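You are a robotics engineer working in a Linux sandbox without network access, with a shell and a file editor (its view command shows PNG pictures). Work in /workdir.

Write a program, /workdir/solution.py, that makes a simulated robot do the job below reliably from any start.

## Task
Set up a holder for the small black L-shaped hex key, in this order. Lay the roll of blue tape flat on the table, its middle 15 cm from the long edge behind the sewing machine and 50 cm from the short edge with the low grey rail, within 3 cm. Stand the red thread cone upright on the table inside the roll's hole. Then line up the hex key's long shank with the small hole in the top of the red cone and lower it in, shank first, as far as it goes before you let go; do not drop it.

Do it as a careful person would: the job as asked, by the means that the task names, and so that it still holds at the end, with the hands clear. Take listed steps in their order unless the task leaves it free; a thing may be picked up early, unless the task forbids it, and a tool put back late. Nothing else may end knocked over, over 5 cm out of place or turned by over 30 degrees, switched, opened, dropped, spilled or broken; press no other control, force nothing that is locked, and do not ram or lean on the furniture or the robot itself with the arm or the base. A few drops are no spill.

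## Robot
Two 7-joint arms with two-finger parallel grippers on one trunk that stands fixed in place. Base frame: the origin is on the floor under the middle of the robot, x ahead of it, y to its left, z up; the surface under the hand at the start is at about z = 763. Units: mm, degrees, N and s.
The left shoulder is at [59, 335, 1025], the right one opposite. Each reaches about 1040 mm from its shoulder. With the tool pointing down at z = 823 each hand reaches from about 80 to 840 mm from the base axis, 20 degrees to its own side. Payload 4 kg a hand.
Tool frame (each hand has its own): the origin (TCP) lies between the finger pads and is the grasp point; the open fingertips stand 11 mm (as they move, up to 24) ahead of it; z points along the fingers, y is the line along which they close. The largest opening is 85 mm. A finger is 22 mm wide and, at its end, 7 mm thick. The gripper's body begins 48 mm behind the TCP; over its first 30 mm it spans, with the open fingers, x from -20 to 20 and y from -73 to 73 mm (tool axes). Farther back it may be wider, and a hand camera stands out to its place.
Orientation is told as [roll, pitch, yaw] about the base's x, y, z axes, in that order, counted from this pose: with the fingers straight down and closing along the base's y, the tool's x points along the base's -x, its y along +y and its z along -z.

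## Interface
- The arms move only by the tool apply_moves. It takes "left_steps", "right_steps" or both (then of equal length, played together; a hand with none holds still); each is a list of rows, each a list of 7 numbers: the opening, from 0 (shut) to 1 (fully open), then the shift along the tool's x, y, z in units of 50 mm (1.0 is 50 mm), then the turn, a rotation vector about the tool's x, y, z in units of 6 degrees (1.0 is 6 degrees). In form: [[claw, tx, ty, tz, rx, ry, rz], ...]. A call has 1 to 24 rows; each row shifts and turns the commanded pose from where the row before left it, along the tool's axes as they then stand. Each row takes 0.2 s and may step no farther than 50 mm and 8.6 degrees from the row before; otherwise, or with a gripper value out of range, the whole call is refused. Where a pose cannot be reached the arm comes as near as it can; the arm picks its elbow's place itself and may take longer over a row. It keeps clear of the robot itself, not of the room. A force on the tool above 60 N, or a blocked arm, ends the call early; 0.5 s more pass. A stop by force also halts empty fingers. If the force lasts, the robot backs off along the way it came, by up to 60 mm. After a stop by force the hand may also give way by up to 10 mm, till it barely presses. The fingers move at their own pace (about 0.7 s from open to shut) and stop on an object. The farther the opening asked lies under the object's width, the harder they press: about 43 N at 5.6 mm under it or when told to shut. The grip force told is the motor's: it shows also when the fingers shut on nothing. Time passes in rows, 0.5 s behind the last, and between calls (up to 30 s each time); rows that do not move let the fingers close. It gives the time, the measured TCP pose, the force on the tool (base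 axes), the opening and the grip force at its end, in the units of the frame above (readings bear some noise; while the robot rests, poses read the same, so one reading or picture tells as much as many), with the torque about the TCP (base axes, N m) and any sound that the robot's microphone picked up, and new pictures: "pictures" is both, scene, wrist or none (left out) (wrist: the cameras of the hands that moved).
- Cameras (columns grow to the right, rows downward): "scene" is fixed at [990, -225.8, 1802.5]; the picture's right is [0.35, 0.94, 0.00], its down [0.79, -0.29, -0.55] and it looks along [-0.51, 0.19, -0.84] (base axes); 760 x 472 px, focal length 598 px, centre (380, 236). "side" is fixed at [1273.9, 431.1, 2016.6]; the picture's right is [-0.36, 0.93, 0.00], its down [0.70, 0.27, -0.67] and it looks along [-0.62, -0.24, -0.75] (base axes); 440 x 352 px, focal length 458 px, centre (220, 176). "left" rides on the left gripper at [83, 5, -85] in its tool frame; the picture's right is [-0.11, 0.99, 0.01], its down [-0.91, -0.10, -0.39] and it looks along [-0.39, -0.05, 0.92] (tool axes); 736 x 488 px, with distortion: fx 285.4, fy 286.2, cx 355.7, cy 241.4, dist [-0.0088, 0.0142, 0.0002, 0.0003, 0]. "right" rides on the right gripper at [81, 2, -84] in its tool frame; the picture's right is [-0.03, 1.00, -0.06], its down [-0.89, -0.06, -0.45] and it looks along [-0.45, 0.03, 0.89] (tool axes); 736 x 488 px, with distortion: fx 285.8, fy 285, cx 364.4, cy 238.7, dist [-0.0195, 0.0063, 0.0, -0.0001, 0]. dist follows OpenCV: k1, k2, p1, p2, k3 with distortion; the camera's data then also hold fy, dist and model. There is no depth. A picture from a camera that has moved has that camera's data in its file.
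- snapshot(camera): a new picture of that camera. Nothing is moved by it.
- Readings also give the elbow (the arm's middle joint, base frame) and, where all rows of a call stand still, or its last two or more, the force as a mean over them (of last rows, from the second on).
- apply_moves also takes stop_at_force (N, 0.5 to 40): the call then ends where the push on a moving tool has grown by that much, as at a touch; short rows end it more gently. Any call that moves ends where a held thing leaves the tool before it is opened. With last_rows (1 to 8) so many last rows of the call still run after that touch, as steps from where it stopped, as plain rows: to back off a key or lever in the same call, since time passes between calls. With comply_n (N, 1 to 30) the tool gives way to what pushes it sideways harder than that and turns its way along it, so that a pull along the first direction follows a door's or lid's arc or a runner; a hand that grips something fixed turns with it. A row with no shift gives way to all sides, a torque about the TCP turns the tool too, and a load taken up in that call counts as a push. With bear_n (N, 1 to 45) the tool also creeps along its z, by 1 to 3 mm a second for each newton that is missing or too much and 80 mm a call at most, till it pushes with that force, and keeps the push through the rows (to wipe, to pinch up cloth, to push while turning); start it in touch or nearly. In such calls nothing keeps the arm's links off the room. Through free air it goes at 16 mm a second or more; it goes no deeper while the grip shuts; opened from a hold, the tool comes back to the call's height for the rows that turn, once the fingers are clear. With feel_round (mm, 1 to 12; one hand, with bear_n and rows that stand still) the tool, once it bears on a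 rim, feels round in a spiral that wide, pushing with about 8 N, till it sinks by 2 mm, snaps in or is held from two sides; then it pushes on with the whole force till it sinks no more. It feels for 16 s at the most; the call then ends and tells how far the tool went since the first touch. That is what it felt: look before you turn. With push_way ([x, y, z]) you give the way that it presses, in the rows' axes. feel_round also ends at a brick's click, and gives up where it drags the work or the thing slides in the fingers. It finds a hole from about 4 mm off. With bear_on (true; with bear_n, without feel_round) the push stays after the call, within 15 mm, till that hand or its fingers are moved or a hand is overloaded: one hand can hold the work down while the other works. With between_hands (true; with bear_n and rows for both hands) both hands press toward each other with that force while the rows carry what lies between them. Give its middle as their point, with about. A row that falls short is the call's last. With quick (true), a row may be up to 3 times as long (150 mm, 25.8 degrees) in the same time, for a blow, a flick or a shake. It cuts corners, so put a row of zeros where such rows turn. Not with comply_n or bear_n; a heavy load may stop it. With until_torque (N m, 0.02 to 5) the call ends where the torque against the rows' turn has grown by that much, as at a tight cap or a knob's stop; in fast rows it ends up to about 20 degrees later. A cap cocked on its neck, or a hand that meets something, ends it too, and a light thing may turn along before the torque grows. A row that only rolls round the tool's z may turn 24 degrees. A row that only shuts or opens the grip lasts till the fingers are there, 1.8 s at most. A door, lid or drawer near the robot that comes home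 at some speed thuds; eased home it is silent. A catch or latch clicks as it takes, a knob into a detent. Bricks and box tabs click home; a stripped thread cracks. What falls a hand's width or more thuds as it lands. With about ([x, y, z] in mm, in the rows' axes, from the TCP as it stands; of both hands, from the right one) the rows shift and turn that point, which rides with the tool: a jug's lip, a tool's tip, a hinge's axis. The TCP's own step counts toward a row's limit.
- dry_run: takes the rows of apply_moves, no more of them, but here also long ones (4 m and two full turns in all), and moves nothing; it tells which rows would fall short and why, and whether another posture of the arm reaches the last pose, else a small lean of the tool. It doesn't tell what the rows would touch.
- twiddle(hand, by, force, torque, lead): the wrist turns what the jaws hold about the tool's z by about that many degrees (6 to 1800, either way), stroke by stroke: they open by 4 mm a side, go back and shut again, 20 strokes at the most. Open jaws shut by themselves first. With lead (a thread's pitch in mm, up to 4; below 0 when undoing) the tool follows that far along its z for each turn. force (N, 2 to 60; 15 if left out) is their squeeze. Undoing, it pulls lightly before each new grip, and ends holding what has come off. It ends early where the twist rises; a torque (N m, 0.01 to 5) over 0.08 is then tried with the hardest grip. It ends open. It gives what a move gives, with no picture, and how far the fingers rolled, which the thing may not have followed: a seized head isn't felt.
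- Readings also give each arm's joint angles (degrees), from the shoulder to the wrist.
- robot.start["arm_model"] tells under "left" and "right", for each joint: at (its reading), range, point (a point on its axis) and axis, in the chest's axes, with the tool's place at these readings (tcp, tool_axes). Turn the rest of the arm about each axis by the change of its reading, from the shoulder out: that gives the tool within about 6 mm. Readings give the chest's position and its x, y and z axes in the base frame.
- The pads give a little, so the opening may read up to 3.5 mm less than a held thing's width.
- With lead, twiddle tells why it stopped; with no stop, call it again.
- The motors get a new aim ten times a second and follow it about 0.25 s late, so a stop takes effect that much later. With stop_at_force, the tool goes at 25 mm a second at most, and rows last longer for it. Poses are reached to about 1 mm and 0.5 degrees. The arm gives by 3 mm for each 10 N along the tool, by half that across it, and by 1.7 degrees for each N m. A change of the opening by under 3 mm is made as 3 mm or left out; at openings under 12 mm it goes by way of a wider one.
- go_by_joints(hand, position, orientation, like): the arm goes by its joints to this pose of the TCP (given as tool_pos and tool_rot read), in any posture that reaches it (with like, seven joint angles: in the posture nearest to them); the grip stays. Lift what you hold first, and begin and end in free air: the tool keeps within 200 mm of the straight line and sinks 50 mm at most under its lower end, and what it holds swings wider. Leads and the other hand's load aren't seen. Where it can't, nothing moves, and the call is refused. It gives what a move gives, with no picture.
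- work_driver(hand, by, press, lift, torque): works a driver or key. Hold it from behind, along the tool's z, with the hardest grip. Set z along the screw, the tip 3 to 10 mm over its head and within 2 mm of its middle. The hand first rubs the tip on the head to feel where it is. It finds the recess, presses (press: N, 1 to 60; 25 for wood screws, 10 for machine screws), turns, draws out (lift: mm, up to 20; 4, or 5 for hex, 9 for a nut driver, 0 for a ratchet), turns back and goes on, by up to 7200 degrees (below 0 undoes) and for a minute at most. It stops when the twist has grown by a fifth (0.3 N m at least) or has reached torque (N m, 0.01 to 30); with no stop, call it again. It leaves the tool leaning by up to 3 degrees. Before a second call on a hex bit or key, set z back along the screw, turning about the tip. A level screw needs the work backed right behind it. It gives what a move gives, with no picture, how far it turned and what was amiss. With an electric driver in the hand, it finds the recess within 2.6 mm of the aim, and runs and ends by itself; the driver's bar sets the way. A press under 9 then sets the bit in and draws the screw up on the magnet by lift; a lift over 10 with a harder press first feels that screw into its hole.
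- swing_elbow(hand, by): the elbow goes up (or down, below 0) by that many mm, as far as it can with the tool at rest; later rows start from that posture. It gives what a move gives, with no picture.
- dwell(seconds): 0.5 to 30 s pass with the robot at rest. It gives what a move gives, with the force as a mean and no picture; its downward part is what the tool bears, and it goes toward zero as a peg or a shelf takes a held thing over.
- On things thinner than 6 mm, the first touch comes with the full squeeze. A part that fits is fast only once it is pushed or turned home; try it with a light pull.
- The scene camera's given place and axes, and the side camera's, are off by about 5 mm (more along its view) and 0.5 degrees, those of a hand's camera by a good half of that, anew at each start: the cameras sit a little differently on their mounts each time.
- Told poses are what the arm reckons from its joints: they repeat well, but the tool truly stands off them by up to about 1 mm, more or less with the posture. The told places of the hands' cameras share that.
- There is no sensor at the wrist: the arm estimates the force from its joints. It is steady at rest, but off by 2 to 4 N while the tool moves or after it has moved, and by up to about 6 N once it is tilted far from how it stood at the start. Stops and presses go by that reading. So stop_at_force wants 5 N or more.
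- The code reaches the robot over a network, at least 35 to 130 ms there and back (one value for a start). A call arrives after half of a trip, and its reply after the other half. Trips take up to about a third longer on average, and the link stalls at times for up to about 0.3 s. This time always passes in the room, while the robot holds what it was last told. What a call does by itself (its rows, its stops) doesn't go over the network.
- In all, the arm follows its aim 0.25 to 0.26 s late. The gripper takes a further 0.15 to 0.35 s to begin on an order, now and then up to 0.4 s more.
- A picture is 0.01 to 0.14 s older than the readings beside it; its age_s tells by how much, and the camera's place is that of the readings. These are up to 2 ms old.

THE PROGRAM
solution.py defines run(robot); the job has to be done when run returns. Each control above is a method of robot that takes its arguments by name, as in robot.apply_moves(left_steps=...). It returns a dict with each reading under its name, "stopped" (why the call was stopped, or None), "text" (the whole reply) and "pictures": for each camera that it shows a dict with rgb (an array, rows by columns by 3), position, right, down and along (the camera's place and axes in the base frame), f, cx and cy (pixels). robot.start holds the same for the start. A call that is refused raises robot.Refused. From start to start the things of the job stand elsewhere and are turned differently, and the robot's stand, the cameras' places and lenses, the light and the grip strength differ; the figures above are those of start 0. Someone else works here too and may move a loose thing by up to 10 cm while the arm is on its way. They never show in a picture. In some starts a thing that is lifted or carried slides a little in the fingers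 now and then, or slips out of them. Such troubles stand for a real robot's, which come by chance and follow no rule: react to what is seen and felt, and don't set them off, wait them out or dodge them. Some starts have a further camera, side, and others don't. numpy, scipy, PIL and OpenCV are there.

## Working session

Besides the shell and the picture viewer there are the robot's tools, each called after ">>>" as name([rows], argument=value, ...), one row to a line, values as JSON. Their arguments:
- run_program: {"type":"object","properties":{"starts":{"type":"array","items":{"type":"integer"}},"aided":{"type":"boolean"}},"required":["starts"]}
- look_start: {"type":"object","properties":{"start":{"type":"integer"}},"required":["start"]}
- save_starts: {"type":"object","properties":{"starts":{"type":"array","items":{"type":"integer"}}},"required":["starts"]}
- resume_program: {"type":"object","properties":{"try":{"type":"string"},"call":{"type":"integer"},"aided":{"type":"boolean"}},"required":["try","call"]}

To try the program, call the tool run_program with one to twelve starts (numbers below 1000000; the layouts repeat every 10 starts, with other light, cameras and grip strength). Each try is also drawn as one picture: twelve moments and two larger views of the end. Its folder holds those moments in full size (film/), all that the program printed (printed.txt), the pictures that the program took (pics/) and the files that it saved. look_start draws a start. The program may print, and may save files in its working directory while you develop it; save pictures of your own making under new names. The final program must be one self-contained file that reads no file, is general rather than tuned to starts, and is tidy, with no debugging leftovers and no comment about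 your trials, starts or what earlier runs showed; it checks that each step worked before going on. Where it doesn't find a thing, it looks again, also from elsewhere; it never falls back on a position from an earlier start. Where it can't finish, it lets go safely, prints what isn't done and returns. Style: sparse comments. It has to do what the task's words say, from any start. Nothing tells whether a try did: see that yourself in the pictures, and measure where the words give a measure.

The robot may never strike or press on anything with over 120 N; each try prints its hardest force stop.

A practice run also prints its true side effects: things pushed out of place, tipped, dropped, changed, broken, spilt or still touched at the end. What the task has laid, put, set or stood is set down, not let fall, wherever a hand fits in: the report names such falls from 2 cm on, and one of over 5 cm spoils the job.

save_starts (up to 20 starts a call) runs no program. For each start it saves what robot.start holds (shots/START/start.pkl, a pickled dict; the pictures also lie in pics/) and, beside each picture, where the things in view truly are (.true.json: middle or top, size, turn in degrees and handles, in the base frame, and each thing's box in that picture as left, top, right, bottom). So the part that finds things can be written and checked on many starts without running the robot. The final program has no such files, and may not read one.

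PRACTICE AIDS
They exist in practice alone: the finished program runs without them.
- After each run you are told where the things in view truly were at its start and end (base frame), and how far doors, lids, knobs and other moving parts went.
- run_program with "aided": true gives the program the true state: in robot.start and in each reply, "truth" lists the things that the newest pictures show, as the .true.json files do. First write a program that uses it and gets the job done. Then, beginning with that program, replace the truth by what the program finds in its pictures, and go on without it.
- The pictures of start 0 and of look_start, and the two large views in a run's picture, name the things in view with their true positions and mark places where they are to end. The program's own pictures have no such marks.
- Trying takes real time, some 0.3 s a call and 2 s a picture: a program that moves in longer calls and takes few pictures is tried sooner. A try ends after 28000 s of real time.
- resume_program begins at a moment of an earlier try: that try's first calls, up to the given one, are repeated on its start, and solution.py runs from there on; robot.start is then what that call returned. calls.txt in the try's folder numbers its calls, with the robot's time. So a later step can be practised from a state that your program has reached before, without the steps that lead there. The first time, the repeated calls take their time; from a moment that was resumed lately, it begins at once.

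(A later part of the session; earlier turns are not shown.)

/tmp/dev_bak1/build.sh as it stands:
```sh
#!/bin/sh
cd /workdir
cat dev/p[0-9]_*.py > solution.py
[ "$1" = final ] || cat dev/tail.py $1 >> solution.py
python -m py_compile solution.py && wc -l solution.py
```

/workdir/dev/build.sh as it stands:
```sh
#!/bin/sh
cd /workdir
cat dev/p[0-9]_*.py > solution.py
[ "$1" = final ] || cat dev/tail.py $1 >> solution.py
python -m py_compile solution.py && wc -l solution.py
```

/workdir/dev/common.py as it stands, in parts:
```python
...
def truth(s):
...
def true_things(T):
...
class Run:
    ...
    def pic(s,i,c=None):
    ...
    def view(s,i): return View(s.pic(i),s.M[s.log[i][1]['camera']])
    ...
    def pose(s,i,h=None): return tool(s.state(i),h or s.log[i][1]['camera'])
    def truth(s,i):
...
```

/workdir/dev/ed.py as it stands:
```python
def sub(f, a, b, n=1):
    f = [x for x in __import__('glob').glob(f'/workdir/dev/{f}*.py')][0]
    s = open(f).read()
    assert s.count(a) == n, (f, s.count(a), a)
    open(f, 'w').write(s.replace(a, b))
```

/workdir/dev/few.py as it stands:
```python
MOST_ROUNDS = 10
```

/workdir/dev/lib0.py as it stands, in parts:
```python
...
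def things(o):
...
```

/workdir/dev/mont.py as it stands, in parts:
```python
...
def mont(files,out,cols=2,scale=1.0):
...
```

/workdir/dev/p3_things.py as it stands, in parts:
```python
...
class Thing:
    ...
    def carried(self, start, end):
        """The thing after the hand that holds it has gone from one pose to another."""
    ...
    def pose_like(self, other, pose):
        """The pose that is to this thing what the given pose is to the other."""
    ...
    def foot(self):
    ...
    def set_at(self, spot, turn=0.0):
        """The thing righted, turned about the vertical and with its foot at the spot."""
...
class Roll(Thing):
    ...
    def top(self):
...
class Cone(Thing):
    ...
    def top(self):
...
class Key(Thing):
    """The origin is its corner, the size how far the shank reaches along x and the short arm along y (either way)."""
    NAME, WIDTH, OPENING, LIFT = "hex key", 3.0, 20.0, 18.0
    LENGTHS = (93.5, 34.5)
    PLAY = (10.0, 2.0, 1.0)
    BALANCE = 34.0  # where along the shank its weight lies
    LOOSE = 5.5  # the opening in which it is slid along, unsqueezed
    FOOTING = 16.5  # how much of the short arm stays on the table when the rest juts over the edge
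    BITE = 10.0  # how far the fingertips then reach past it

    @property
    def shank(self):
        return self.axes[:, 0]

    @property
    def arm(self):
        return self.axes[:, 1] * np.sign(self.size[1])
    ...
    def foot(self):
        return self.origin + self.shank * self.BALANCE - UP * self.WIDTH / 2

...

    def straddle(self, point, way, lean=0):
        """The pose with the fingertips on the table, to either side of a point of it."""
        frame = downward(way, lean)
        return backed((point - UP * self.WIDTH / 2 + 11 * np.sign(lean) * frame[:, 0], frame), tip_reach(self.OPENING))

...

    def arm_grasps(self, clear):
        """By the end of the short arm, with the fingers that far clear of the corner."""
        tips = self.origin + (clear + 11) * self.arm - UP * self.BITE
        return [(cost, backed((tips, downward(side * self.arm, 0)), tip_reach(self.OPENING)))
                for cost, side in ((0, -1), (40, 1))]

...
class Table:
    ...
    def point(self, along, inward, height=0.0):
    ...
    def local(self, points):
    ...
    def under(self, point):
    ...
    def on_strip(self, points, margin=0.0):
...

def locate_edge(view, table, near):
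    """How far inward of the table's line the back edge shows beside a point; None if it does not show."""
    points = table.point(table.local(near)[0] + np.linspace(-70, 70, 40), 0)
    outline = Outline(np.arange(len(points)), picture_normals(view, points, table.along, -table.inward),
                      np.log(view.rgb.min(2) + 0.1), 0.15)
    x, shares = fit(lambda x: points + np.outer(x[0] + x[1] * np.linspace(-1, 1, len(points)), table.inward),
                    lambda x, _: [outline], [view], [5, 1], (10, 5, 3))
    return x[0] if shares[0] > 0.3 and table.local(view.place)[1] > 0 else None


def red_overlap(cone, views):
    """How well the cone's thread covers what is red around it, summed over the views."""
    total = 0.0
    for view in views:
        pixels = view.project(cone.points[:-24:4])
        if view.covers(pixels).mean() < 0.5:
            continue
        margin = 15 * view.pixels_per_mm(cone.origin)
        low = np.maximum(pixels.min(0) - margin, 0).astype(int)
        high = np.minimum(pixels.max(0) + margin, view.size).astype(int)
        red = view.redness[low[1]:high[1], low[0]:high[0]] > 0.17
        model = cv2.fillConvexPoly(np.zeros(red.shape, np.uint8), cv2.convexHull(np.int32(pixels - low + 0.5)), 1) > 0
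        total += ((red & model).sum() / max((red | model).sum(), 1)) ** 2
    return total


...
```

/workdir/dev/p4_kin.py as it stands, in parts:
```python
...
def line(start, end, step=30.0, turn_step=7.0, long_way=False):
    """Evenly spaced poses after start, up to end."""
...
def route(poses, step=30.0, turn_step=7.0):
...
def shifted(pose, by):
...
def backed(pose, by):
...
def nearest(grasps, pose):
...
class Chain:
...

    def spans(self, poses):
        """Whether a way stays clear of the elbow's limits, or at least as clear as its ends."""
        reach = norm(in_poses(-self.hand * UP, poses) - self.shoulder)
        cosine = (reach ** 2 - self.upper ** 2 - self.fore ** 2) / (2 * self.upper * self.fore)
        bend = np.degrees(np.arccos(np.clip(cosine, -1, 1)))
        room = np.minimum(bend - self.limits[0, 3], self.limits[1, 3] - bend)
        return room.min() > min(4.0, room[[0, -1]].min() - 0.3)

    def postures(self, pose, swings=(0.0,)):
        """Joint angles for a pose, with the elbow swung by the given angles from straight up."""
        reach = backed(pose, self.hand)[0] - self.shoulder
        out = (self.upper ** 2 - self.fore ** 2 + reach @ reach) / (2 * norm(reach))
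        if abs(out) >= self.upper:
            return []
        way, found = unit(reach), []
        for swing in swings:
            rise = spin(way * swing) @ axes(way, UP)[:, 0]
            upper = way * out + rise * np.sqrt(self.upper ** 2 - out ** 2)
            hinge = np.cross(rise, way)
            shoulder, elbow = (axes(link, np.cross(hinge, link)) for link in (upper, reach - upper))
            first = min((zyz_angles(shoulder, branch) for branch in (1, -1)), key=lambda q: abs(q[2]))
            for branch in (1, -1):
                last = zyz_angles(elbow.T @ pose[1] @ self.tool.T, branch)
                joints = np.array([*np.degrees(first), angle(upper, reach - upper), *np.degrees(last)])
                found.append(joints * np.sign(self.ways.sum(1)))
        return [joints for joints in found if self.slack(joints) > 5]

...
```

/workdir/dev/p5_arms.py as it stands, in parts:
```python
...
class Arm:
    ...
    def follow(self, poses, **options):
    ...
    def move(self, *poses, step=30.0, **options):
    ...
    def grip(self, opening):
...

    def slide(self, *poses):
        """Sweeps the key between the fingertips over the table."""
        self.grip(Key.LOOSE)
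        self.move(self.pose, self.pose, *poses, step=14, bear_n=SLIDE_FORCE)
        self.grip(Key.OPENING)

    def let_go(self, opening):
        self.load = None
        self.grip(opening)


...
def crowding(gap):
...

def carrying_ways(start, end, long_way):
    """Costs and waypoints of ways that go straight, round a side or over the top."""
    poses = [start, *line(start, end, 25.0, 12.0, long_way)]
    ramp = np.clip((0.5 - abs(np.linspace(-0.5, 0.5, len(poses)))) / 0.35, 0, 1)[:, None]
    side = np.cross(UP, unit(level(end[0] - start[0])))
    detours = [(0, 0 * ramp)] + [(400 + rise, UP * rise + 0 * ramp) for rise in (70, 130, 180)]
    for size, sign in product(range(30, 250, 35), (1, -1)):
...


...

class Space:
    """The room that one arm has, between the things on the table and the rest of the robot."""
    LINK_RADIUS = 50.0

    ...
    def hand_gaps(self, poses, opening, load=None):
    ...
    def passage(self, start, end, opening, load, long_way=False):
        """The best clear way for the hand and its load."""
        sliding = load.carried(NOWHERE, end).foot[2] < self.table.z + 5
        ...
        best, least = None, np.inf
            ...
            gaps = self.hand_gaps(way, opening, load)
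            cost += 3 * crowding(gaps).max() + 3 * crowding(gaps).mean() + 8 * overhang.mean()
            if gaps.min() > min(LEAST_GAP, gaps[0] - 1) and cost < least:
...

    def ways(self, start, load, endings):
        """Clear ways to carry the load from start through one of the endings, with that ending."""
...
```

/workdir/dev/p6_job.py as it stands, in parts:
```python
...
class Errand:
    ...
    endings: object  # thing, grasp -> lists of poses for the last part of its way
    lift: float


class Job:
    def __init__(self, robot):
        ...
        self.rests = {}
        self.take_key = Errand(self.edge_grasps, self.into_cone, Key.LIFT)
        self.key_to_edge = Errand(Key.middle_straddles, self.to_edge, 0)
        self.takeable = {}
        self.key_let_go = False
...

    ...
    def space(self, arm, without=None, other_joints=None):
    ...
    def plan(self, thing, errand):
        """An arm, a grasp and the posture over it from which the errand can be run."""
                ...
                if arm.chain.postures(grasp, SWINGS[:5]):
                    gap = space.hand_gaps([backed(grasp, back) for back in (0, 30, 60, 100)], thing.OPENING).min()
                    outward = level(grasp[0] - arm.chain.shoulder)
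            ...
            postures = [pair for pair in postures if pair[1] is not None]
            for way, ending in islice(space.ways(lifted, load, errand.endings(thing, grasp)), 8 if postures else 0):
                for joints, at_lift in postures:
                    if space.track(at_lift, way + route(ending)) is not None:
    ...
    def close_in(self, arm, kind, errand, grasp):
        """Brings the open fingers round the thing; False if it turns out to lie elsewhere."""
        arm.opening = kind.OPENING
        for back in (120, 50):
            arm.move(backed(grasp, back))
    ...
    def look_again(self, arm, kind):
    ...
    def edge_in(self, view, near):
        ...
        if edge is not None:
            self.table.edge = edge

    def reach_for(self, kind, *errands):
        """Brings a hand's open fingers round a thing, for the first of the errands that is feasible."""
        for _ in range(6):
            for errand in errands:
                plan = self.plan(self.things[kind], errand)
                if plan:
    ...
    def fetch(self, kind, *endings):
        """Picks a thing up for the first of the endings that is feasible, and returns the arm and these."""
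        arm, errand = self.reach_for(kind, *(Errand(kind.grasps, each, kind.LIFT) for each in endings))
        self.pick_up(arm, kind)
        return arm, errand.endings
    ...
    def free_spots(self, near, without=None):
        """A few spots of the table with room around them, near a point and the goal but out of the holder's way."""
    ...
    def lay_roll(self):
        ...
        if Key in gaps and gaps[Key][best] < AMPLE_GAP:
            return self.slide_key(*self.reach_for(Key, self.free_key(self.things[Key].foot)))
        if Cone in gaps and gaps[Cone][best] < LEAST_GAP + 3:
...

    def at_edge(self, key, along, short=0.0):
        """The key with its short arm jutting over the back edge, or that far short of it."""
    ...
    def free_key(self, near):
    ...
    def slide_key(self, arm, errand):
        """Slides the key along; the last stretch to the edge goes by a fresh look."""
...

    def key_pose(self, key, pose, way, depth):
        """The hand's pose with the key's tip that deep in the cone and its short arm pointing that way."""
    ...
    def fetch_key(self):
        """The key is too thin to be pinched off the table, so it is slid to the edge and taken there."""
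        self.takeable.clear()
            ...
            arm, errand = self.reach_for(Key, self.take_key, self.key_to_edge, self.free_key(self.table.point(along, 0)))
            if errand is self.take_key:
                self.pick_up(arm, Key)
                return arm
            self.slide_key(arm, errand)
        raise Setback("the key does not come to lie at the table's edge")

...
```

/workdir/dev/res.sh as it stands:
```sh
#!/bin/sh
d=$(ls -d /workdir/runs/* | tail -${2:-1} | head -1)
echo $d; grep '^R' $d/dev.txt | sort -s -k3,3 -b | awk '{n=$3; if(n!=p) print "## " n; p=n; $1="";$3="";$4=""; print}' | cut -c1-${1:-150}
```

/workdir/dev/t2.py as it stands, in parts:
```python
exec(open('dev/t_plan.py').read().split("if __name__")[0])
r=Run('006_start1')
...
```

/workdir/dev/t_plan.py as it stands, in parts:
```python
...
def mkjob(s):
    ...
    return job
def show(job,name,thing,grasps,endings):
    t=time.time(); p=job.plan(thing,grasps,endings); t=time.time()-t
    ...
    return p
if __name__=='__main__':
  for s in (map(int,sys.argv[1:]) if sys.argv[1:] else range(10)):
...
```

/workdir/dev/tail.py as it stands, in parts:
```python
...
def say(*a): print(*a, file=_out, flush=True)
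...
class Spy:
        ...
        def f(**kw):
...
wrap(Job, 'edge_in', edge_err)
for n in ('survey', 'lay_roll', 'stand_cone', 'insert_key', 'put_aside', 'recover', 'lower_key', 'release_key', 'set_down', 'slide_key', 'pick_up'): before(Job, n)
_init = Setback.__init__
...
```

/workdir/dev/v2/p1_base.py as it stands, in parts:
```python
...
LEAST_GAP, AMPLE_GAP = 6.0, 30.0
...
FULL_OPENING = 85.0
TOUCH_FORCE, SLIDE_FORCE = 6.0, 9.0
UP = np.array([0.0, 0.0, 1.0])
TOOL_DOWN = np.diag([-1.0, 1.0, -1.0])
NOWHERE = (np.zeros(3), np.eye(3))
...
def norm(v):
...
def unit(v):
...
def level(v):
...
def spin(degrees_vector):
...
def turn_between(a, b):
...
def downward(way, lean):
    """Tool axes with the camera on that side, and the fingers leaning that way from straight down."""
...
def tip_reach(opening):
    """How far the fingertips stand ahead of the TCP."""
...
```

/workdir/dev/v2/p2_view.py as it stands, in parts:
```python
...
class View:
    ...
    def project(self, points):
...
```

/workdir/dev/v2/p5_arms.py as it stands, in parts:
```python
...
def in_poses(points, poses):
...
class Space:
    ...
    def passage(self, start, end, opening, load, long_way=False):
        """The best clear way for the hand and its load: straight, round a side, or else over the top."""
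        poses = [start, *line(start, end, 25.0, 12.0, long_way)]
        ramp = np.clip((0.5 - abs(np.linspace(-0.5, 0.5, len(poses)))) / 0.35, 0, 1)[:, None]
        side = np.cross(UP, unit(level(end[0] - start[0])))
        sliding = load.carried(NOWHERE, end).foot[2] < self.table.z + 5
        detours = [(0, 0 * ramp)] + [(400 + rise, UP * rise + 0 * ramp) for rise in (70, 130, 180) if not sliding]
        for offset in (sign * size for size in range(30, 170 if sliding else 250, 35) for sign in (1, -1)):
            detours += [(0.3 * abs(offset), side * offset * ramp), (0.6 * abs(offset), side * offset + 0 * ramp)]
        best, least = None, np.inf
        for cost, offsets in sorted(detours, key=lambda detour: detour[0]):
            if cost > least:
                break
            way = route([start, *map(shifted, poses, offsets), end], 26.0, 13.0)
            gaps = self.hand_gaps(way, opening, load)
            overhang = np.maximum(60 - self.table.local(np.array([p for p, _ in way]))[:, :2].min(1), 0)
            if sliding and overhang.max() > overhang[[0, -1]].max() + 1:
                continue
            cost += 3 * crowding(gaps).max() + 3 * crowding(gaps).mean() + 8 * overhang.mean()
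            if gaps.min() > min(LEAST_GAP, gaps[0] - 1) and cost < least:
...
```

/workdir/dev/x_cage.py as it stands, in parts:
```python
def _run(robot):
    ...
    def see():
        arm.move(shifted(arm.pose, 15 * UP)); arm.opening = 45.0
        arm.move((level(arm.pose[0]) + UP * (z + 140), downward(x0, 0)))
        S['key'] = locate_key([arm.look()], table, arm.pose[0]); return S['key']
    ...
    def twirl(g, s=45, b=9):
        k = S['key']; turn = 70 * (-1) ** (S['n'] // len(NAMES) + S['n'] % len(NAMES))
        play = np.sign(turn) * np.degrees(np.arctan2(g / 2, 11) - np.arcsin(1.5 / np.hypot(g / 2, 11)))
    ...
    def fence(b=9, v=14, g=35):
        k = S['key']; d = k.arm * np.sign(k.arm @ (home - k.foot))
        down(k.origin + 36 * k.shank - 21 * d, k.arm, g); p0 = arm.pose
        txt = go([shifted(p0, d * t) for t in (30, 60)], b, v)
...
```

```bash
cd /workdir; dev/res.sh
```

```text
/workdir/runs/024_start16
## fence(9,14)
 -   h-0.2 [dz0.2 w35.5 g0 F8] [dz0.1 w35.5 g0 F8] trail err [-1.1 -0.7] -0
 -   h-0.2 [dz0.1 w35.9 g0 F8] [dz0.1 w35.5 g1 F8] lead err [0.9 0.5] 0
## fence(9,5)
 -   h-0.3 [dz0.0 w35.5 g1 F10] [dz-0.1 w35.5 g1 F9] lead err [0.9 2.2] -0
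## push(16,5)
 -   h-0.2 [dz-0.1 w22.8 g4 F15] [dz0.6 w23.2 g5 F15] lead err [-0.3 -1.4] -1
## push(9,5)
 -   h-0.2 [dz-0.1 w21.3 g2 F8] [dz-0.3 w21.3 g2 F10] trail err [ 0.4 -0.4] 0
 -   h-0.0 [dz-0.1 w20.7 g0 F7] [dz-0.3 w21.7 g2 F11] trail err [-0.7 0.6] -0
## twirl(55)
 -   h-0.1 [dz-0.4 w56.4 g2 F8] [dz-0.4 w56.4 g2 F9] turn -70 err [ 1. -1.6] 0
 -   h-0.2 [dz-0.4 w56.8 g2 F9] [dz-0.6 w56.4 g2 F10] turn 70 err [ 3.3 -2. ] -1
## twirl(62,48)
 -   h-0.1 [dz-0.4 w63.6 g2 F9] [dz-0.5 w63.6 g3 F9] turn 70 err [1.2 0.2] -0
```

```bash
cd /workdir; tail -7 runs/024_start16/dev.txt | cut -c1-150; cat > /tmp/e.py <<'EOF'
exec(open('/workdir/dev/ed.py').read())
sub('x_cage', "        arm.move(shifted(arm.pose, 15 * UP)); arm.opening = 45.0\n", "        o = arm.opening; arm.grip(o + 6); st = arm.follow([shifted(arm.pose, 15 * UP)]); arm.opening = o\n        if st: say('R - liftstop', st[:80])\n")
sub('x_cage', "k.origin + 36 * k.shank - 21 * d", "k.origin + 45 * k.shank - 21 * d")
sub('x_cage', "turn = 70 * (-1) ** (S['n'] // len(NAMES) + S['n'] % len(NAMES))", "turn = (100, -80, -100, 70)[S['n'] // len(NAMES) % 4]")
EOF
python /tmp/e.py; cat dev/x_cage.py > /tmp/x.py; cat >> /tmp/x.py <<'EOF'
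REPS, HOME = 12, [-10, -50, 0]
NAMES = ['twirl(55)', 'fence(9,10,55)']
EOF
dev/build.sh /tmp/x.py
```

```text
   #83 apply right t 251.2 [ 452.8 -315.3  772.7] F [0.0, 1.6, 1.5] w 62.3 0.0 q [  2.  37.   0. 117.  -1.  27.  24.]  stopped in row 11 (right hand):
 feel short 7.8
   #84 apply right t 253.7 [ 452.8 -314.7  772.2] F [-1.4, 3.5, 11.0] w 64.0 3.0 q [ -9.  38. -16. 116.  21.  28.  65.]  
   #85 apply right t 255.7 [ 452.1 -315.5  772.2] F [-1.8, 2.2, 8.5] w 63.3 1.6 q [-16.  40. -26. 116.  33.  31.  90.]  
   #86 apply right t 256.4 [ 452.9 -316.5  784.9] F [-1.7, 0.6, -0.3] w 62.3 0.0 q [-17.  38. -27. 116.  32.  33.  91.]  stopped in row 1 (right hand)
!! SETBACK the right hand did not get where it was sent: stopped in row 1 (right hand): the held thing left the tool; the commanded pose is now the me
cpu 1.637999112
1781 solution.py
```

>>> resume_program(try="021_start16", call=67)

```text
start 16: the program ran to its end; ended at 500 s after 225 calls; force stops 0; side effects: none; picture: runs/025_start16/film.png
truly, at the start (base frame, mm): masking tape middle [338.0, 21.0, 766.0], turned -111.0 degrees; table's back leaf top [360.0, 65.0, 755.0], turned 88.0 degrees; red thread cone middle [452.0, 156.0, 814.0], turned -100.0 degrees; hex key middle [461.0, -204.0, 756.0], turned -125.0 degrees; blue thread cone middle [394.0, 324.0, 814.0], turned 128.0 degrees; brown patch middle [636.0, -217.0, 856.0], its own corners [[699.0, -279.0, 856.0], [685.0, -144.0, 856.0], [573.0, -155.0, 856.0], [587.0, -290.0, 856.0]], 100% lying open; brown patch middle [638.0, -218.0, 854.0], its own corners [[699.0, -278.0, 854.0], [693.0, -149.0, 854.0], [581.0, -151.0, 854.0], [582.0, -286.0, 854.0]], 100% lying open; brown patch middle [639.0, -218.0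, 855.0], its own corners [[693.0, -288.0, 855.0], [702.0, -158.0, 855.0], [585.0, -148.0, 855.0], [581.0, -283.0, 855.0]], 100% lying open; tied bundle of patches middle [634.0, -218.0, 836.0], turned 89.0 degrees; tied bundle of patches middle [637.0, -215.0, 804.0], turned 91.0 degrees; tied bundle of patches middle [636.0, -214.0, 772.0], turned 91.0 degrees; gold bobbin middle [838.0, 207.0, 1019.0], turned 88.0 degrees; winder latch middle [837.0, 231.0, 1016.0], turned to 0.0 degrees (shut 0.0, open 22.0); brown thread cone middle [584.0, 489.0, 841.0], turned 88.0 degrees; foot pressure knob middle [819.0, 9.0, 1026.0], turned to 0.0 degrees (shut -180.0, open 180.0); foot lifter lever middle [761.0, 21.0, 870.0], turned to 80.0 degrees (shut 0.0, open 80.0)
truly, at the end (base frame, mm): masking tape middle [363.0, -47.0, 766.0], turned -112.0 degrees; table's back leaf top [360.0, 65.0, 755.0], turned 88.0 degrees; red thread cone middle [362.0, -48.0, 814.0], turned -100.0 degrees; hex key middle [437.0, -312.0, 756.0], turned -125.0 degrees; brown patch middle [636.0, -217.0, 856.0], its own corners [[699.0, -279.0, 856.0], [685.0, -144.0, 856.0], [573.0, -155.0, 856.0], [587.0, -290.0, 856.0]], 100% lying open; tied bundle of patches middle [634.0, -218.0, 836.0], turned 89.0 degrees; brown patch middle [638.0, -218.0, 854.0], its own corners [[699.0, -278.0, 854.0], [693.0, -149.0, 854.0], [581.0, -151.0, 854.0], [582.0, -286.0, 854.0]], 100% lying open; brown patch middle [639.0, -218.0, 855.0], its own corners [[693.0, -288.0, 855.0], [702.0, -158.0, 855.0], [585.0, -148.0, 855.0], [581.0, -283.0, 855.0]], 100% lying open; tied bundle of patches middle [637.0, -215.0, 804.0], turned 91.0 degrees; brown patch middle [612.0, -408.0, 772.0], its own corners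 [[633.0, -494.0, 772.0], [693.0, -372.0, 772.0], [591.0, -322.0, 772.0], [532.0, -444.0, 772.0]], 100% lying open; brown patch middle [614.0, -409.0, 770.0], its own corners [[639.0, -494.0, 770.0], [692.0, -370.0, 770.0], [582.0, -329.0, 770.0], [535.0, -450.0, 770.0]], 100% lying open; tied bundle of patches middle [616.0, -409.0, 762.0], turned 61.0 degrees; tied bundle of patches middle [636.0, -214.0, 772.0], turned 91.0 degrees; blue thread cone middle [394.0, 324.0, 814.0], turned 128.0 degrees; brown patch middle [781.0, -466.0, 858.0], its own corners [[822.0, -544.0, 858.0], [851.0, -412.0, 858.0], [741.0, -388.0, 858.0], [712.0, -520.0, 858.0]], 100% lying open; tied bundle of patches middle [782.0, -463.0, 839.0], turned 81.0 degrees
truly, parts that move: winder latch turns from 0 (shut) to 22 (open) degrees: 0 at the start, 0 to 0 on the way, 0 at the end; foot pressure knob turns from -180 (shut) to 180 (open) degrees: 0 at the start, 0 to 0 on the way, 0 at the end; foot lifter lever turns from 0 (shut) to 80 (open) degrees: 80 at the start, 80 to 80 on the way, 80 at the end
```

```bash
cd /workdir; dev/res.sh
```

```text
/workdir/runs/025_start16
## fence(9,10,55)
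 -   h-0.1 [dz-0.1 w56.0 g1 F7] [dz-0.5 w56.0 g2 F8] trail err [-0.4 -0.2] 0
 -   h-0.2 [dz-0.2 w56.4 g2 F9] [dz-0.2 w56.4 g2 F9] lead err [1. 1.1] 1
 -   h-0.2 [dz-0.1 w55.7 g1 F7] [dz0.0 w56.0 g2 F9] lead err [1.4 0.6] 0
 -   h-0.1 [dz0.0 w56.0 g1 F9] [dz-0.2 w56.0 g2 F9] trail err [-4.1 -8.7] 14
 -   h-0.1 [dz0.0 w56.0 g1 F9] [dz-0.2 w56.0 g1 F9] lead err [0.1 0.5] 0
 -   h-0.3 [dz0.0 w56.4 g2 F9] [dz0.0 w56.4 g2 F10] trail err [-0.1 -0.3] 0
 -   h-0.3 [dz-0.3 w56.4 g2 F10] [dz0.0 w56.8 g2 F9] lead err [1.7 0. ] 1
 -   h-0.1 [dz-0.2 w55.7 g2 F11] [dz-0.1 w55.3 g1 F8] lead err [1.6 1.9] 1
 -   h-0.1 [dz-0.2 w56.4 g1 F9] [dz-0.3 w56.0 g1 F10] lead err [1.1 2.1] 0
 -   h-0.2 [dz-0.2 w56.0 g2 F10] [dz-0.3 w56.4 g1 F7] trail err [-1.5 -1.3] 0
 -   h-0.2 [dz-0.3 w56.8 g2 F8] [dz-0.3 w56.4 g1 F7] lead err [0.6 1.5] 0
 -   h-0.1 [dz-0.2 w55.7 g2 F10] [dz-0.3 w55.7 g2 F10] lead err [ 3.7 -0.3] 0
## twirl(55)
 -   h0.0 [dz-0.2 w56.0 g2 F8] [dz-0.2 w55.7 g1 F7] turn -100 err [-1.5 3.2] 3
 -   h-0.1 [dz-0.5 w57.2 g3 F9] [dz-0.4 w56.8 g2 F8] turn 80 err [3.6 0.1] -1
 -   h-0.3 [dz-0.3 w56.4 g2 F11] [dz-0.3 w56.4 g2 F8] turn 100 err [ 1.9 -2.4] 1
 -   h-0.2 [dz0.0 w56.0 g2 F10] [dz-0.2 w56.0 g2 F10] turn -70 err [-0.7 1.8] 1
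 -   h-0.1 [dz-0.1 w56.0 g2 F9] [dz-0.4 w56.4 g2 F11] turn -100 err [-1.1 -0.6] 0
 -   h-0.2 [dz-0.1 w56.4 g1 F10] [dz-0.4 w56.4 g3 F10] turn 80 err [2.2 0.8] -0
 -   h-0.1 [dz-0.3 w56.8 g3 F10] [dz-0.4 w56.4 g2 F10] turn 100 err [ 1.5 -0.5] 0
 -   h-0.4 [dz-0.1 w56.4 g2 F9] [dz0.0 w56.4 g2 F8] turn -70 err [-0.9 -0.8] 1
 -   h-0.1 [dz-0.6 w56.4 g1 F9] [dz-0.2 w55.7 g2 F9] turn -100 err [-2.9 1.8] 1
 -   h-0.2 [dz-0.6 w56.8 g3 F9] [dz0.1 w55.3 g0 F2 STOP] turn 80 err [3. 1.2] 4
 -   h-0.2 [dz-0.1 w56.0 g1 F8] [dz-0.1 w56.4 g2 F8] turn 100 err [ 1.1 -1.4] -0
 -   h-0.2 [dz-0.3 w56.8 g2 F10] [dz-0.2 w56.4 g2 F10] turn -70 err [-0.7 0.4] 0
```

```bash
cd /workdir; cat > /tmp/a.py <<'EOF'
exec(open('dev/common.py').read())
ims=[]
for name,idx in (('021_start16',[107,166,96]),('021_start4',[87,85,65])):
    r=Run(name); tb,_=true_things(r.truth(len(r.log)-1))
    for i in idx:
        i=min((k for k,_ in r.snaps),key=lambda k:abs(k-i))
        v=r.view(i); near=r.pose(i)[0]
        e=locate_edge(v,tb,near); print(name,i,tb.local(v.place),e)
        im=np.ascontiguousarray(r.pic(i)['rgb'][...,::-1])
        for q in v.project(tb.point(tb.local(near)[0]+np.linspace(-70,70,8),e or 0)): cv2.circle(im,tuple(np.int32(q)),2,(0,0,255),-1)
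        ims.append(im)
mont(ims,'dev/m1.png',3,0.8)
EOF
python /tmp/a.py
```

```text
021_start16 107 [407.73  99.94 213.44] -1.3492057937233515
021_start16 166 [406.12  97.53 209.31] -1.1401601987412815
021_start16 96 [358.92 154.69 222.1 ] -1.5304751023223213
021_start4 87 [479.13  55.61 141.14] -4.709831509094253
021_start4 85 [481.17  56.12 211.74] -2.6469019383114083
021_start4 65 [392.21 228.45 149.84] None
```

View /workdir/dev/m1.png

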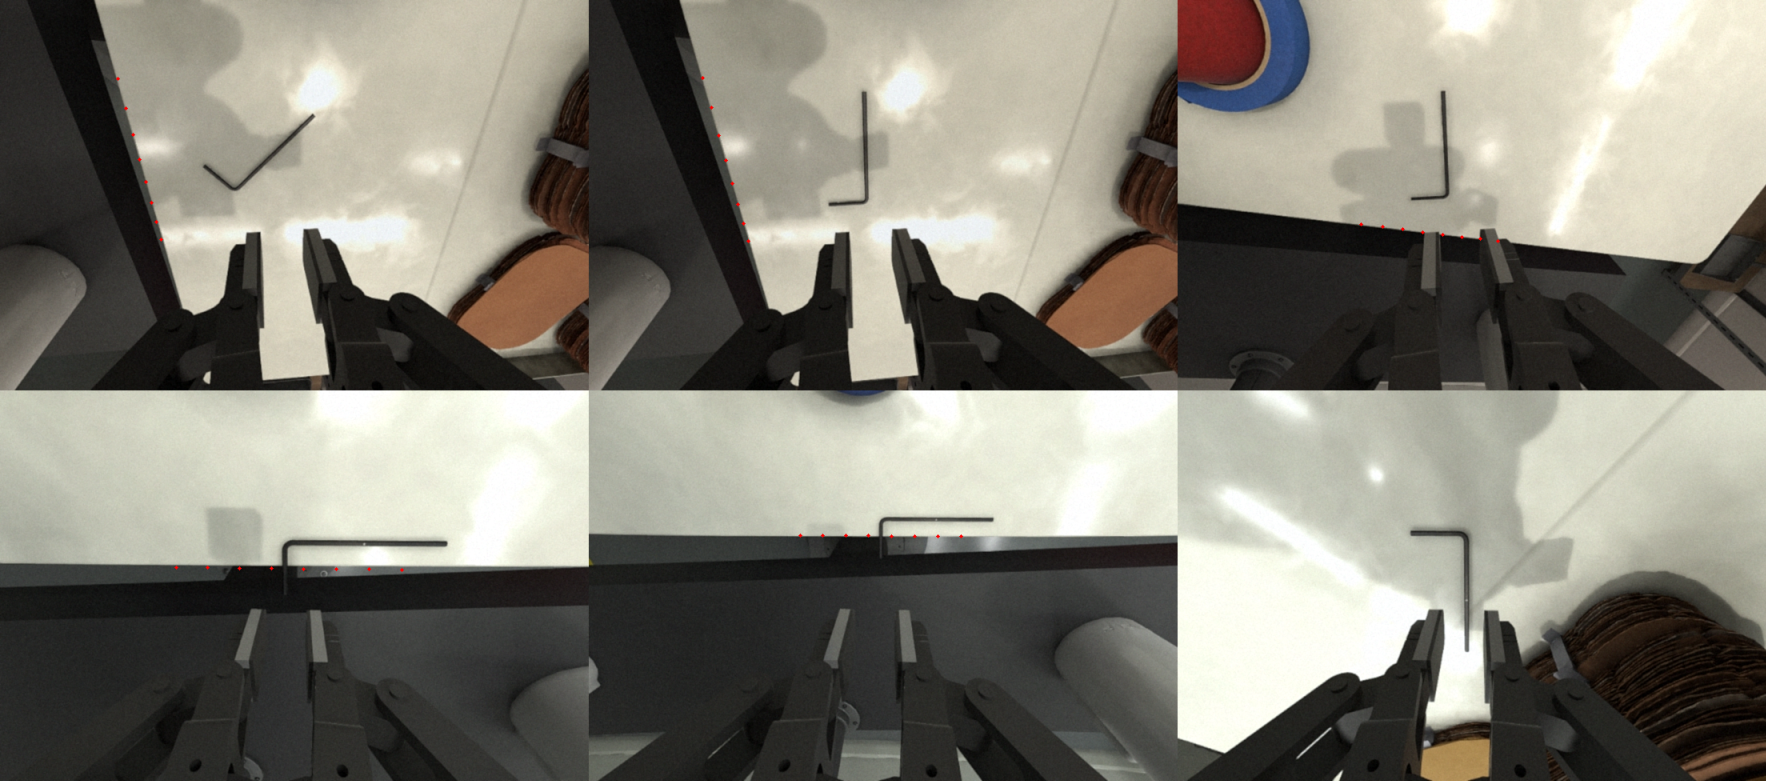

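```bash
cd /workdir; cat > /tmp/a.py <<'EOF'
exec(open('dev/common.py').read())
src=open('dev/p3_things.py').read(); f=src[src.index('def locate_edge'):src.index('def red_overlap')]
exec(f.replace('locate_edge','le2').replace('np.log(view.rgb.min(2) + 0.1), 0.15','np.clip(view.rgb.min(2), 0.2, 0.8), 0.12'))
for name in ('021_start16','021_start4','021_start11','021_start25','017_start12','017_start19','017_start18','017_start17'):
    r=Run(name); tb,_=true_things(r.truth(len(r.log)-1)); A=[];B=[];S=[]
    for i,c in r.snaps[:70]:
        v=r.view(i); p=tb.local(v.place); near=r.pose(i)[0] if p[2]<400 else tb.point(400,0)
        a,b=locate_edge(v,tb,near),le2(v,tb,near)
        if p[2]>400: S.append((c[0],b if b is None else round(float(b),1)))
        elif a is not None or b is not None: A.append(np.nan if a is None else a);B.append(np.nan if b is None else b)
    print(name,len(A),'log',np.nanpercentile(A,[0,10,50,90,100]).round(1),np.isnan(A).sum(),'lin',np.nanpercentile(B,[0,10,50,90,100]).round(1),np.isnan(B).sum(),S[:4])
EOF
python /tmp/a.py
```

```text
021_start16 41 log [-5.1 -3.6 -1.1  0.3  0.8] 0 lin [-5.1 -3.4 -1.1  0.3  0.8] 2 [('r', -1.4), ('l', -3.7), ('r', -1.4), ('l', -3.6)]
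021_start4 34 log [-4.7 -3.9 -2.5 -0.2  0.2] 0 lin [-4.1 -3.4 -2.4 -0.3 -0.1] 1 [('r', -1.5), ('l', 0.3), ('r', -1.2), ('l', 0.2)]
021_start11 37 log [-4.5 -4.2 -3.6 -2.5  0.5] 0 lin [-4.5 -4.3 -3.6 -2.5 -1.9] 0 [('r', -4.1), ('l', -2.7), ('r', -4.0), ('l', -2.7)]
021_start25 23 log [-3.2 -2.7 -2.3 -1.2 -0.9] 0 lin [-3.2 -2.7 -2.3 -1.2 -0.9] 0 [('r', -3.8), ('l', -3.6), ('r', -3.7), ('l', -3.6)]
017_start12 24 log [-4.7 -3.2 -2.1 -1.1 -0.2] 0 lin [-4.7 -3.2 -2.1 -1.1 -0.2] 0 [('r', -0.1), ('l', -3.0), ('r', -0.1), ('l', -3.0)]
017_start19 23 log [-4.6 -4.1 -1.5  1.1  2.8] 0 lin [-4.6 -4.5 -1.5  0.9  1.7] 2 [('r', -1.5), ('l', 3.5), ('r', -1.2), ('l', 3.5)]
017_start18 16 log [-3.9 -2.  -1.3  1.3  2.7] 0 lin [-3.9 -2.  -1.8  0.7  1.8] 1 [('r', -4.4), ('l', -1.7), ('r', -4.3), ('l', -1.6)]
017_start17 22 log [-3.1 -2.3 -1.4  1.   2.6] 0 lin [-3.2 -2.3 -1.4  0.9  2.7] 0 [('r', -2.1), ('l', -0.8), ('r', -2.2), ('l', -0.6)]
```

```bash
cd /workdir; cat > /tmp/e.py <<'EOF'
exec(open('/workdir/dev/ed.py').read())
def cut(f,a,b):
    s=open([x for x in __import__('glob').glob(f'/workdir/dev/{f}*.py')][0]).read(); i=s.index(a); return s[i:s.index(b,i)]
# ---- p3
sub('p3', cut('p3','    def straddle(self, point','    def arm_grasps(self, clear):'), '''    def strokes(self, spot, turn, gap=10.0):
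        """Poses with the fingertips on the table, that far from touching the shank.

        They stand behind it to push it to the spot or, without a spot, to either side of it to turn it.
        """
        if spot is None:
            tips, way = self.foot, spin(UP * np.sign(turn) * (65 - 2.5 * gap)) @ self.shank
        else:
            way = self.arm * np.sign(self.arm @ (spot - self.foot))
            tips = self.foot - (12.5 + gap) * way
        return [(0, backed((tips, downward(side * way, 0)), tip_reach(self.SPAN))) for side in (1, -1)]

    def after(self, spot, turn):
        return self.set_at(self.foot if spot is None else level(spot) + UP * self.foot[2], turn)

''')
sub('p3', cut('p3','    BALANCE = 34.0','    BITE = 10.0'), '''    REACH = 57.0  # from the middle of the shank to the end of the short arm
    SPAN = 55.0  # the opening with which it is pushed and turned on the table
    FOOTING = 17.5  # how much of the short arm stays on the table when the rest juts over the edge
''')
sub('p3', 'self.shank * self.BALANCE - UP', 'self.shank * 45 - UP')
sub('p3', '"hex key", 3.0, 20.0, 18.0', '"hex key", 3.0, 20.0, 28.0')
sub('p3', 'np.log(view.rgb.min(2) + 0.1), 0.15)\n    x, shares', 'np.clip(view.rgb.min(2), 0.15, 0.8), 0.1)\n    x, shares')
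# ---- p4
sub('p4', cut('p4','    def spans(self, poses):','    def postures('), '''    def elbow_room(self, wrists):
        """How far the elbow is from its limits with the wrist at these places."""
        cosine = (norm(wrists - self.shoulder) ** 2 - self.upper ** 2 - self.fore ** 2) / (2 * self.upper * self.fore)
        bend = np.degrees(np.arccos(np.clip(cosine, -1, 1)))
        return np.minimum(bend - self.limits[0, 3], self.limits[1, 3] - bend)

''')
# ---- p5
sub('p5', cut('p5','    def slide(self, *poses):','    def let_go('), '')
sub('p5', cut('p5','def carrying_ways(','class Space:'), '')
sub('p5', cut('p5','        """The best clear way for the hand and its load."""','            cost += 3 * crowding(gaps).max()'), '''        """The best clear way for the hand and its load: straight, round a side, or else over the top."""
        poses = [start, *line(start, end, 25.0, 12.0, long_way)]
        ramp = np.clip((0.5 - abs(np.linspace(-0.5, 0.5, len(poses)))) / 0.35, 0, 1)[:, None]
        side = np.cross(UP, unit(level(end[0] - start[0])))
        detours = [(0, 0 * ramp)] + [(400 + rise, UP * rise + 0 * ramp) for rise in (70, 130, 180)]
        for size, sign in product(range(30, 250, 35), (1, -1)):
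            detours += [(0.3 * size, sign * size * side * ramp), (0.6 * size, sign * size * side + 0 * ramp)]
        best, least = None, np.inf
        for cost, offsets in sorted(detours, key=lambda detour: detour[0]):
            if cost > least:
                break
            way = route([start, *map(shifted, poses, offsets), end], 26.0, 13.0)
            room = self.chain.elbow_room(in_poses(-self.chain.hand * UP, way))
            if room.min() < min(4.0, room[[0, -1]].min() - 0.3):
                continue
            gaps = self.hand_gaps(way, opening, load)
            overhang = np.maximum(60 - self.table.local(np.array([p for p, _ in way]))[:, :2].min(1), 0)
''')
s=open('/workdir/dev/p5_arms.py').read().rstrip()+'''

    def sweeps(self, start, load, endings):
        """Like ways, for fingertips that sweep the load over the table."""
        for touch, end in endings:
            swept = load.carried(NOWHERE, start).carried(touch, NOWHERE)
            gaps = self.hand_gaps([touch, *line(touch, end, 15.0)], Key.SPAN, swept)
            if gaps.min() > min(LEAST_GAP, gaps[0] - 1):
                yield line(start, touch), [touch, end]


'''
open('/workdir/dev/p5_arms.py','w').write(s)
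# ---- p6
sub('p6', '    lift: float\n', '    opening: float\n    lift: float  # 0 for a stroke over the table\n')
sub('p6', cut('p6','        self.take_key = Errand(','        self.takeable = {}'), '''        self.take_key = Errand(self.edge_grasps, self.into_cone, Key.OPENING, Key.LIFT)
        self.edge_sightings = [0.0]
''')
sub('p6', '(0, 30, 60, 100)], thing.OPENING)', '(0, 30, 60, 100)], errand.opening)')
sub('p6', '''            for way, ending in islice(space.ways(lifted, load, errand.endings(thing, grasp)), 8 if postures else 0):
''', '''            ways = space.ways if errand.lift else space.sweeps
            for way, ending in islice(ways(lifted, load, errand.endings(thing, grasp)), 8 if postures else 0):
''')
sub('p6', 'arm.opening = kind.OPENING\n', 'arm.opening = errand.opening\n')
sub('p6', '''            self.table.edge = edge
''', '''            self.edge_sightings.append(edge)
            self.table.edge = np.median(self.edge_sightings[-3:])
''')
sub('p6', '''    def reach_for(self, kind, *errands):''', '''    def reach_for(self, kind, errands_for):''')
sub('p6', '''            for errand in errands:
''', '''            for errand in errands_for(self.things[kind]):
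''')
sub('p6', '''        arm, errand = self.reach_for(kind, *(Errand(kind.grasps, each, kind.LIFT) for each in endings))
''', '''        errands = [Errand(kind.grasps, each, kind.OPENING, kind.LIFT) for each in endings]
        arm, errand = self.reach_for(kind, lambda thing: errands)
''')
sub('p6', 'self.slide_key(*self.reach_for(Key, self.free_key(self.things[Key].foot)))', 'self.sweep_key(*self.reach_for(Key, self.strokes_aside))')
sub('p6', cut('p6','    def at_edge(self, key, along','    def key_pose('), '''    def edge_spot(self, along):
        return self.table.point(along, self.table.edge + Key.FOOTING)

    def can_take(self, key, along, margin=0.0):
        """Whether the key could be taken into the cone if it lay at that place along the back edge."""
        for step in range(int((along - margin) // 20), int(-((-along - margin) // 20)) + 1):
            case = (key.size[1] > 0, step)
            if case not in self.takeable:
                there = key.after(self.edge_spot(20 * step), turn_between(key.arm, -self.table.inward))
                self.takeable[case] = bool(self.plan(there, self.take_key))
            if not self.takeable[case]:
                return False
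        return True

    def stroke(self, spot, turn):
        def endings(key, pose):
            touch = nearest(key.strokes(spot, turn, 0.0), pose)
            return [[touch, key.after(spot, turn).pose_like(key, touch)]]

        return Errand(lambda key: key.strokes(spot, turn), endings, Key.SPAN, 0.0)

    def strokes_along(self, key, spots):
        """Each stroke that takes the key from spot to spot, with the number of its leg and the key before it."""
        for leg, spot in enumerate(spots):
            if norm(level(spot - key.foot)) < 1:
                continue
            turn = turn_between(key.arm, spot - key.foot)
            if self.table.local(spot)[1] > 30:
                turn = (turn + 90) % 180 - 90
            twirls = int(abs(turn) > STEERING) + int(abs(turn) > 95)
            for stroke in [(None, turn / twirls) for _ in range(twirls)] + [(spot, 0 if twirls else turn)]:
                yield leg, key, self.stroke(*stroke)
                key = key.after(*stroke)

    def course_costs(self, key, courses):
        """Rough costs of pushing the key along each list of spots: for their length, turns and tight places."""
        legs = np.diff(courses, axis=1)
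        passed = courses[:, :-1, None] + legs[:, :, None] * np.linspace(0.1, 1, 10)[:, None]
        others = np.concatenate([self.clutter] + [t.points for t in self.things.values() if not isinstance(t, Key)])
        room = cKDTree(others[::3, :2]).query(passed[..., :2], distance_upper_bound=100)[0] - Key.REACH
        reach = np.max([arm.chain.elbow_room(passed + UP * (arm.chain.hand + 20)) for arm in self.arms], 0)
        costs = (0.3 * norm(legs) + 0.3 * crowding(np.minimum(room, 4 * reach)).max(-1) ** 2).sum(1)
        way = key.arm
        for start, leg in zip(courses.swapaxes(0, 1), legs.swapaxes(0, 1)):
            turned = norm(np.cross(way, leg)) > np.sin(np.radians(STEERING)) * norm(leg) + 1e-6
            costs += np.where(turned, np.where(self.table.local(start)[:, 1] > 38, 100, np.inf), 0)
            way = np.where(norm(leg)[:, None] > 1, unit(leg), way)
        return costs

    def first_strokes(self, key, ends):
        """The first stroke of the best courses that take the key through one of the ends, all strokes being feasible."""
        here = self.table.under(key.foot)
        bends = np.concatenate([here + np.outer(np.arange(-190, 200, 20), key.arm),
                                self.table.point(*np.mgrid[80:900:40, 60:400:40]).reshape(-1, 3)])
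        courses = np.array([[here, bend, *end] for bend in [here, *bends[self.table.on_strip(bends, 50)]] for end in ends])
        costs = self.course_costs(key, courses) if ends else np.array([np.inf])
        for _ in range(25):
            if costs.min() == np.inf:
                return
            course = courses[costs.argmin()]
            strokes = list(self.strokes_along(key, course[1:]))
            leg = next((leg for leg, lying, errand in strokes if not self.plan(lying, errand)), None)
            if leg is None:
                yield from (errand for _, _, errand in strokes[:1])
                return
            same = norm(courses[:, :, None] - course[leg:leg + 2]) < 15
            costs[(same[:, :-1, 0] & same[:, 1:, 1]).any(1)] = np.inf

    def strokes_aside(self, key):
        return self.first_strokes(key, [[spot] for spot in self.free_spots(key.foot, Key)])

    def key_errands(self, key):
        """Taking the key, or else a stroke toward a place at the back edge where it can be taken."""
        yield self.take_key
        here = self.table.local(key.foot)[0]
        places = (along for along in sorted(range(120, 900, 20), key=lambda along: abs(along - here))
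                  if self.can_take(key, along, 10))
        ends = [[self.table.point(along, inward), self.edge_spot(along)]
                for along, inward in product(islice(places, 4), range(50, 380, 20))]
        if self.can_take(key, here):
            ends.append([self.table.under(key.foot), self.edge_spot(here)])
        yield from self.first_strokes(key, ends)

    def sweep_key(self, arm, errand):
        (touch, end), = errand.endings(self.things[Key], arm.pose)
        poses = route([arm.pose, arm.pose, touch, end], 8, 6)
        arm.follow(poses[:-2] + line(poses[-3], end, 3, 3), bear_n=SWEEP_FORCE)
        arm.grip(Key.SPAN + 6)
        arm.move(backed(arm.pose, 8), backed(arm.pose, 120))
        self.look_again(arm, Key)

''')
sub('p6', cut('p6','        """The key is too thin to be pinched','            if errand is self.take_key:'), '''        """The key is too thin to be pinched off the table, so it is pushed to the edge and taken there."""
        self.takeable.clear()
        for _ in range(12):
            arm, errand = self.reach_for(Key, self.key_errands)
''')
sub('p6', '            self.slide_key(arm, errand)\n', '            self.sweep_key(arm, errand)\n')
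sub('p1', 'TOUCH_FORCE, SLIDE_FORCE = 6.0, 9.0\n', 'TOUCH_FORCE, SWEEP_FORCE = 6.0, 9.0\nSTEERING = 10.0  # how far the key may be turned in the course of a push\n')
sub('tail', "'slide_key'", "'sweep_key'")
EOF
python /tmp/e.py; dev/build.sh dev/few.py
cat > dev/t_key.py <<'EOF'
src=open('dev/t_plan.py').read(); exec(src[:src.index('def show')])
def prep(s):
    job=mkjob(s); th=job.things
    th[Roll]=th[Roll].set_at(job.goal); th[Cone]=th[Cone].set_at(job.goal); return job
def story(job,rng):
    tb=job.table; out=[]; t=time.time()
    for _ in range(12):
        key=job.things[Key]; out.append('(%.0f,%.0f,%.0f)'%(*tb.local(key.foot)[:2],turn_between(key.arm,-tb.inward)))
        for e in job.key_errands(key):
            p=job.plan(key,e)
            if p: break
        else: out.append('NONE'); break
        arm,g,q=p; out.append(arm.side[0])
        if e is job.take_key: out.append('TAKE'); break
        (a,b),=e.endings(key,g); k=key.carried(a,b)
        job.things[Key]=k.set_at(k.foot+k.shank*rng.normal()*2.5+k.arm*rng.normal()*1.3,rng.normal()*1.5)
    return ' '.join(out)+' %.0fs'%(time.time()-t)
if __name__=='__main__':
  N=int(sys.argv[1])
  for s in map(int,sys.argv[2:]):
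    job=prep(s); tb=job.table; k0=job.things[Key]; rng=np.random.default_rng(s)
    for n in range(N):
        k=replace(k0,size=k0.size*[1,(-1)**n])
        while n>1:
            k=k.set_at(tb.point(rng.uniform(100,680),rng.uniform(25,380)),rng.uniform(-180,180))
            if norm(level(k.points-job.goal)).min()>68 and tb.local(k.points)[:,1].min()>0 and cKDTree(job.clutter).query(k.points)[0].min()>5: break
        job.things[Key]=k
        print(s,story(job,rng),flush=True)
EOF
export OMP_NUM_THREADS=1; (python dev/t_key.py 2 0 1 2 3 4 > /tmp/k0.txt 2>&1 & python dev/t_key.py 2 5 6 7 8 9 > /tmp/k1.txt 2>&1; wait); cat /tmp/k[01].txt
```

```text
1750 solution.py
0 (456,271,-152) r (457,271,-89) r (201,260,-88) r (329,268,-87) r (326,267,-172) r (354,49,-169) r (355,47,-84) r (354,46,0) r (351,18,-1) r TAKE 15s
0 (456,271,28) r (456,273,102) r (200,218,101) r (198,216,55) r (441,51,55) r (439,51,-1) r (443,19,-2) r (446,16,-0) r TAKE 12s
1 (266,41,-79) r (265,40,-0) r (268,16,-1) r TAKE 2s
1 (266,41,101) r (265,39,50) r (266,39,-1) r (264,18,1) r TAKE 2s
2 (379,97,-167) r (381,89,-173) r (374,52,177) r (375,53,88) l (376,52,0) r (377,19,-1) r TAKE 5s
2 (379,97,13) r (379,96,1) r (379,19,-1) l TAKE 7s
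3 (270,80,121) r (265,77,60) r (266,78,0) r (271,18,1) r TAKE 2s
3 (270,80,-59) r (278,80,1) r (278,18,2) r TAKE 3s
4 (323,278,-40) NONE 12s
4 (323,278,140) NONE 18s
5 (185,62,-86) r (282,58,-91) r (281,56,-0) r (282,19,-1) r TAKE 4s
5 (185,62,94) r (361,54,88) r (358,52,-0) r (354,18,2) r TAKE 4s
6 (353,235,-147) r (321,303,-149) r (321,304,-165) r (372,123,-165) r (401,61,-154) r (399,61,175) r (403,52,-178) l (401,52,-88) r (403,52,-0) r (407,20,-1) r TAKE 21s
6 (353,235,33) r (351,233,2) r (361,100,3) r (362,99,59) r (439,50,57) l (439,51,-3) r (438,18,-1) l TAKE 11s
7 (302,127,-112) r (302,127,-56) r (304,128,1) r (304,16,1) r TAKE 3s
7 (302,127,68) r (280,138,59) r (379,71,56) r (381,73,3) r (377,64,6) r (376,19,-0) r TAKE 3s
8 (318,97,149) r (340,141,151) r (342,147,151) r (344,149,74) r (340,148,0) r (338,16,1) r TAKE 11s
8 (318,97,-31) r (318,96,-111) r (461,52,-108) r (162,99,-100) r (360,60,-101) r (462,49,-98) l (463,53,-49) r (463,49,-103) l (466,47,-48) l (463,45,1) r (460,19,-0) r TAKE 12s
9 (188,89,-63) r (268,128,-61) r (267,126,1) r (266,17,1) l TAKE 13s
9 (188,89,117) r (185,87,79) r (443,49,81) r (199,61,85) r (442,49,88) r (250,56,85) r (439,50,87) r (251,57,89) r (439,51,91) r (307,49,90) r (441,50,90) r (240,59,86) r 16s
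```

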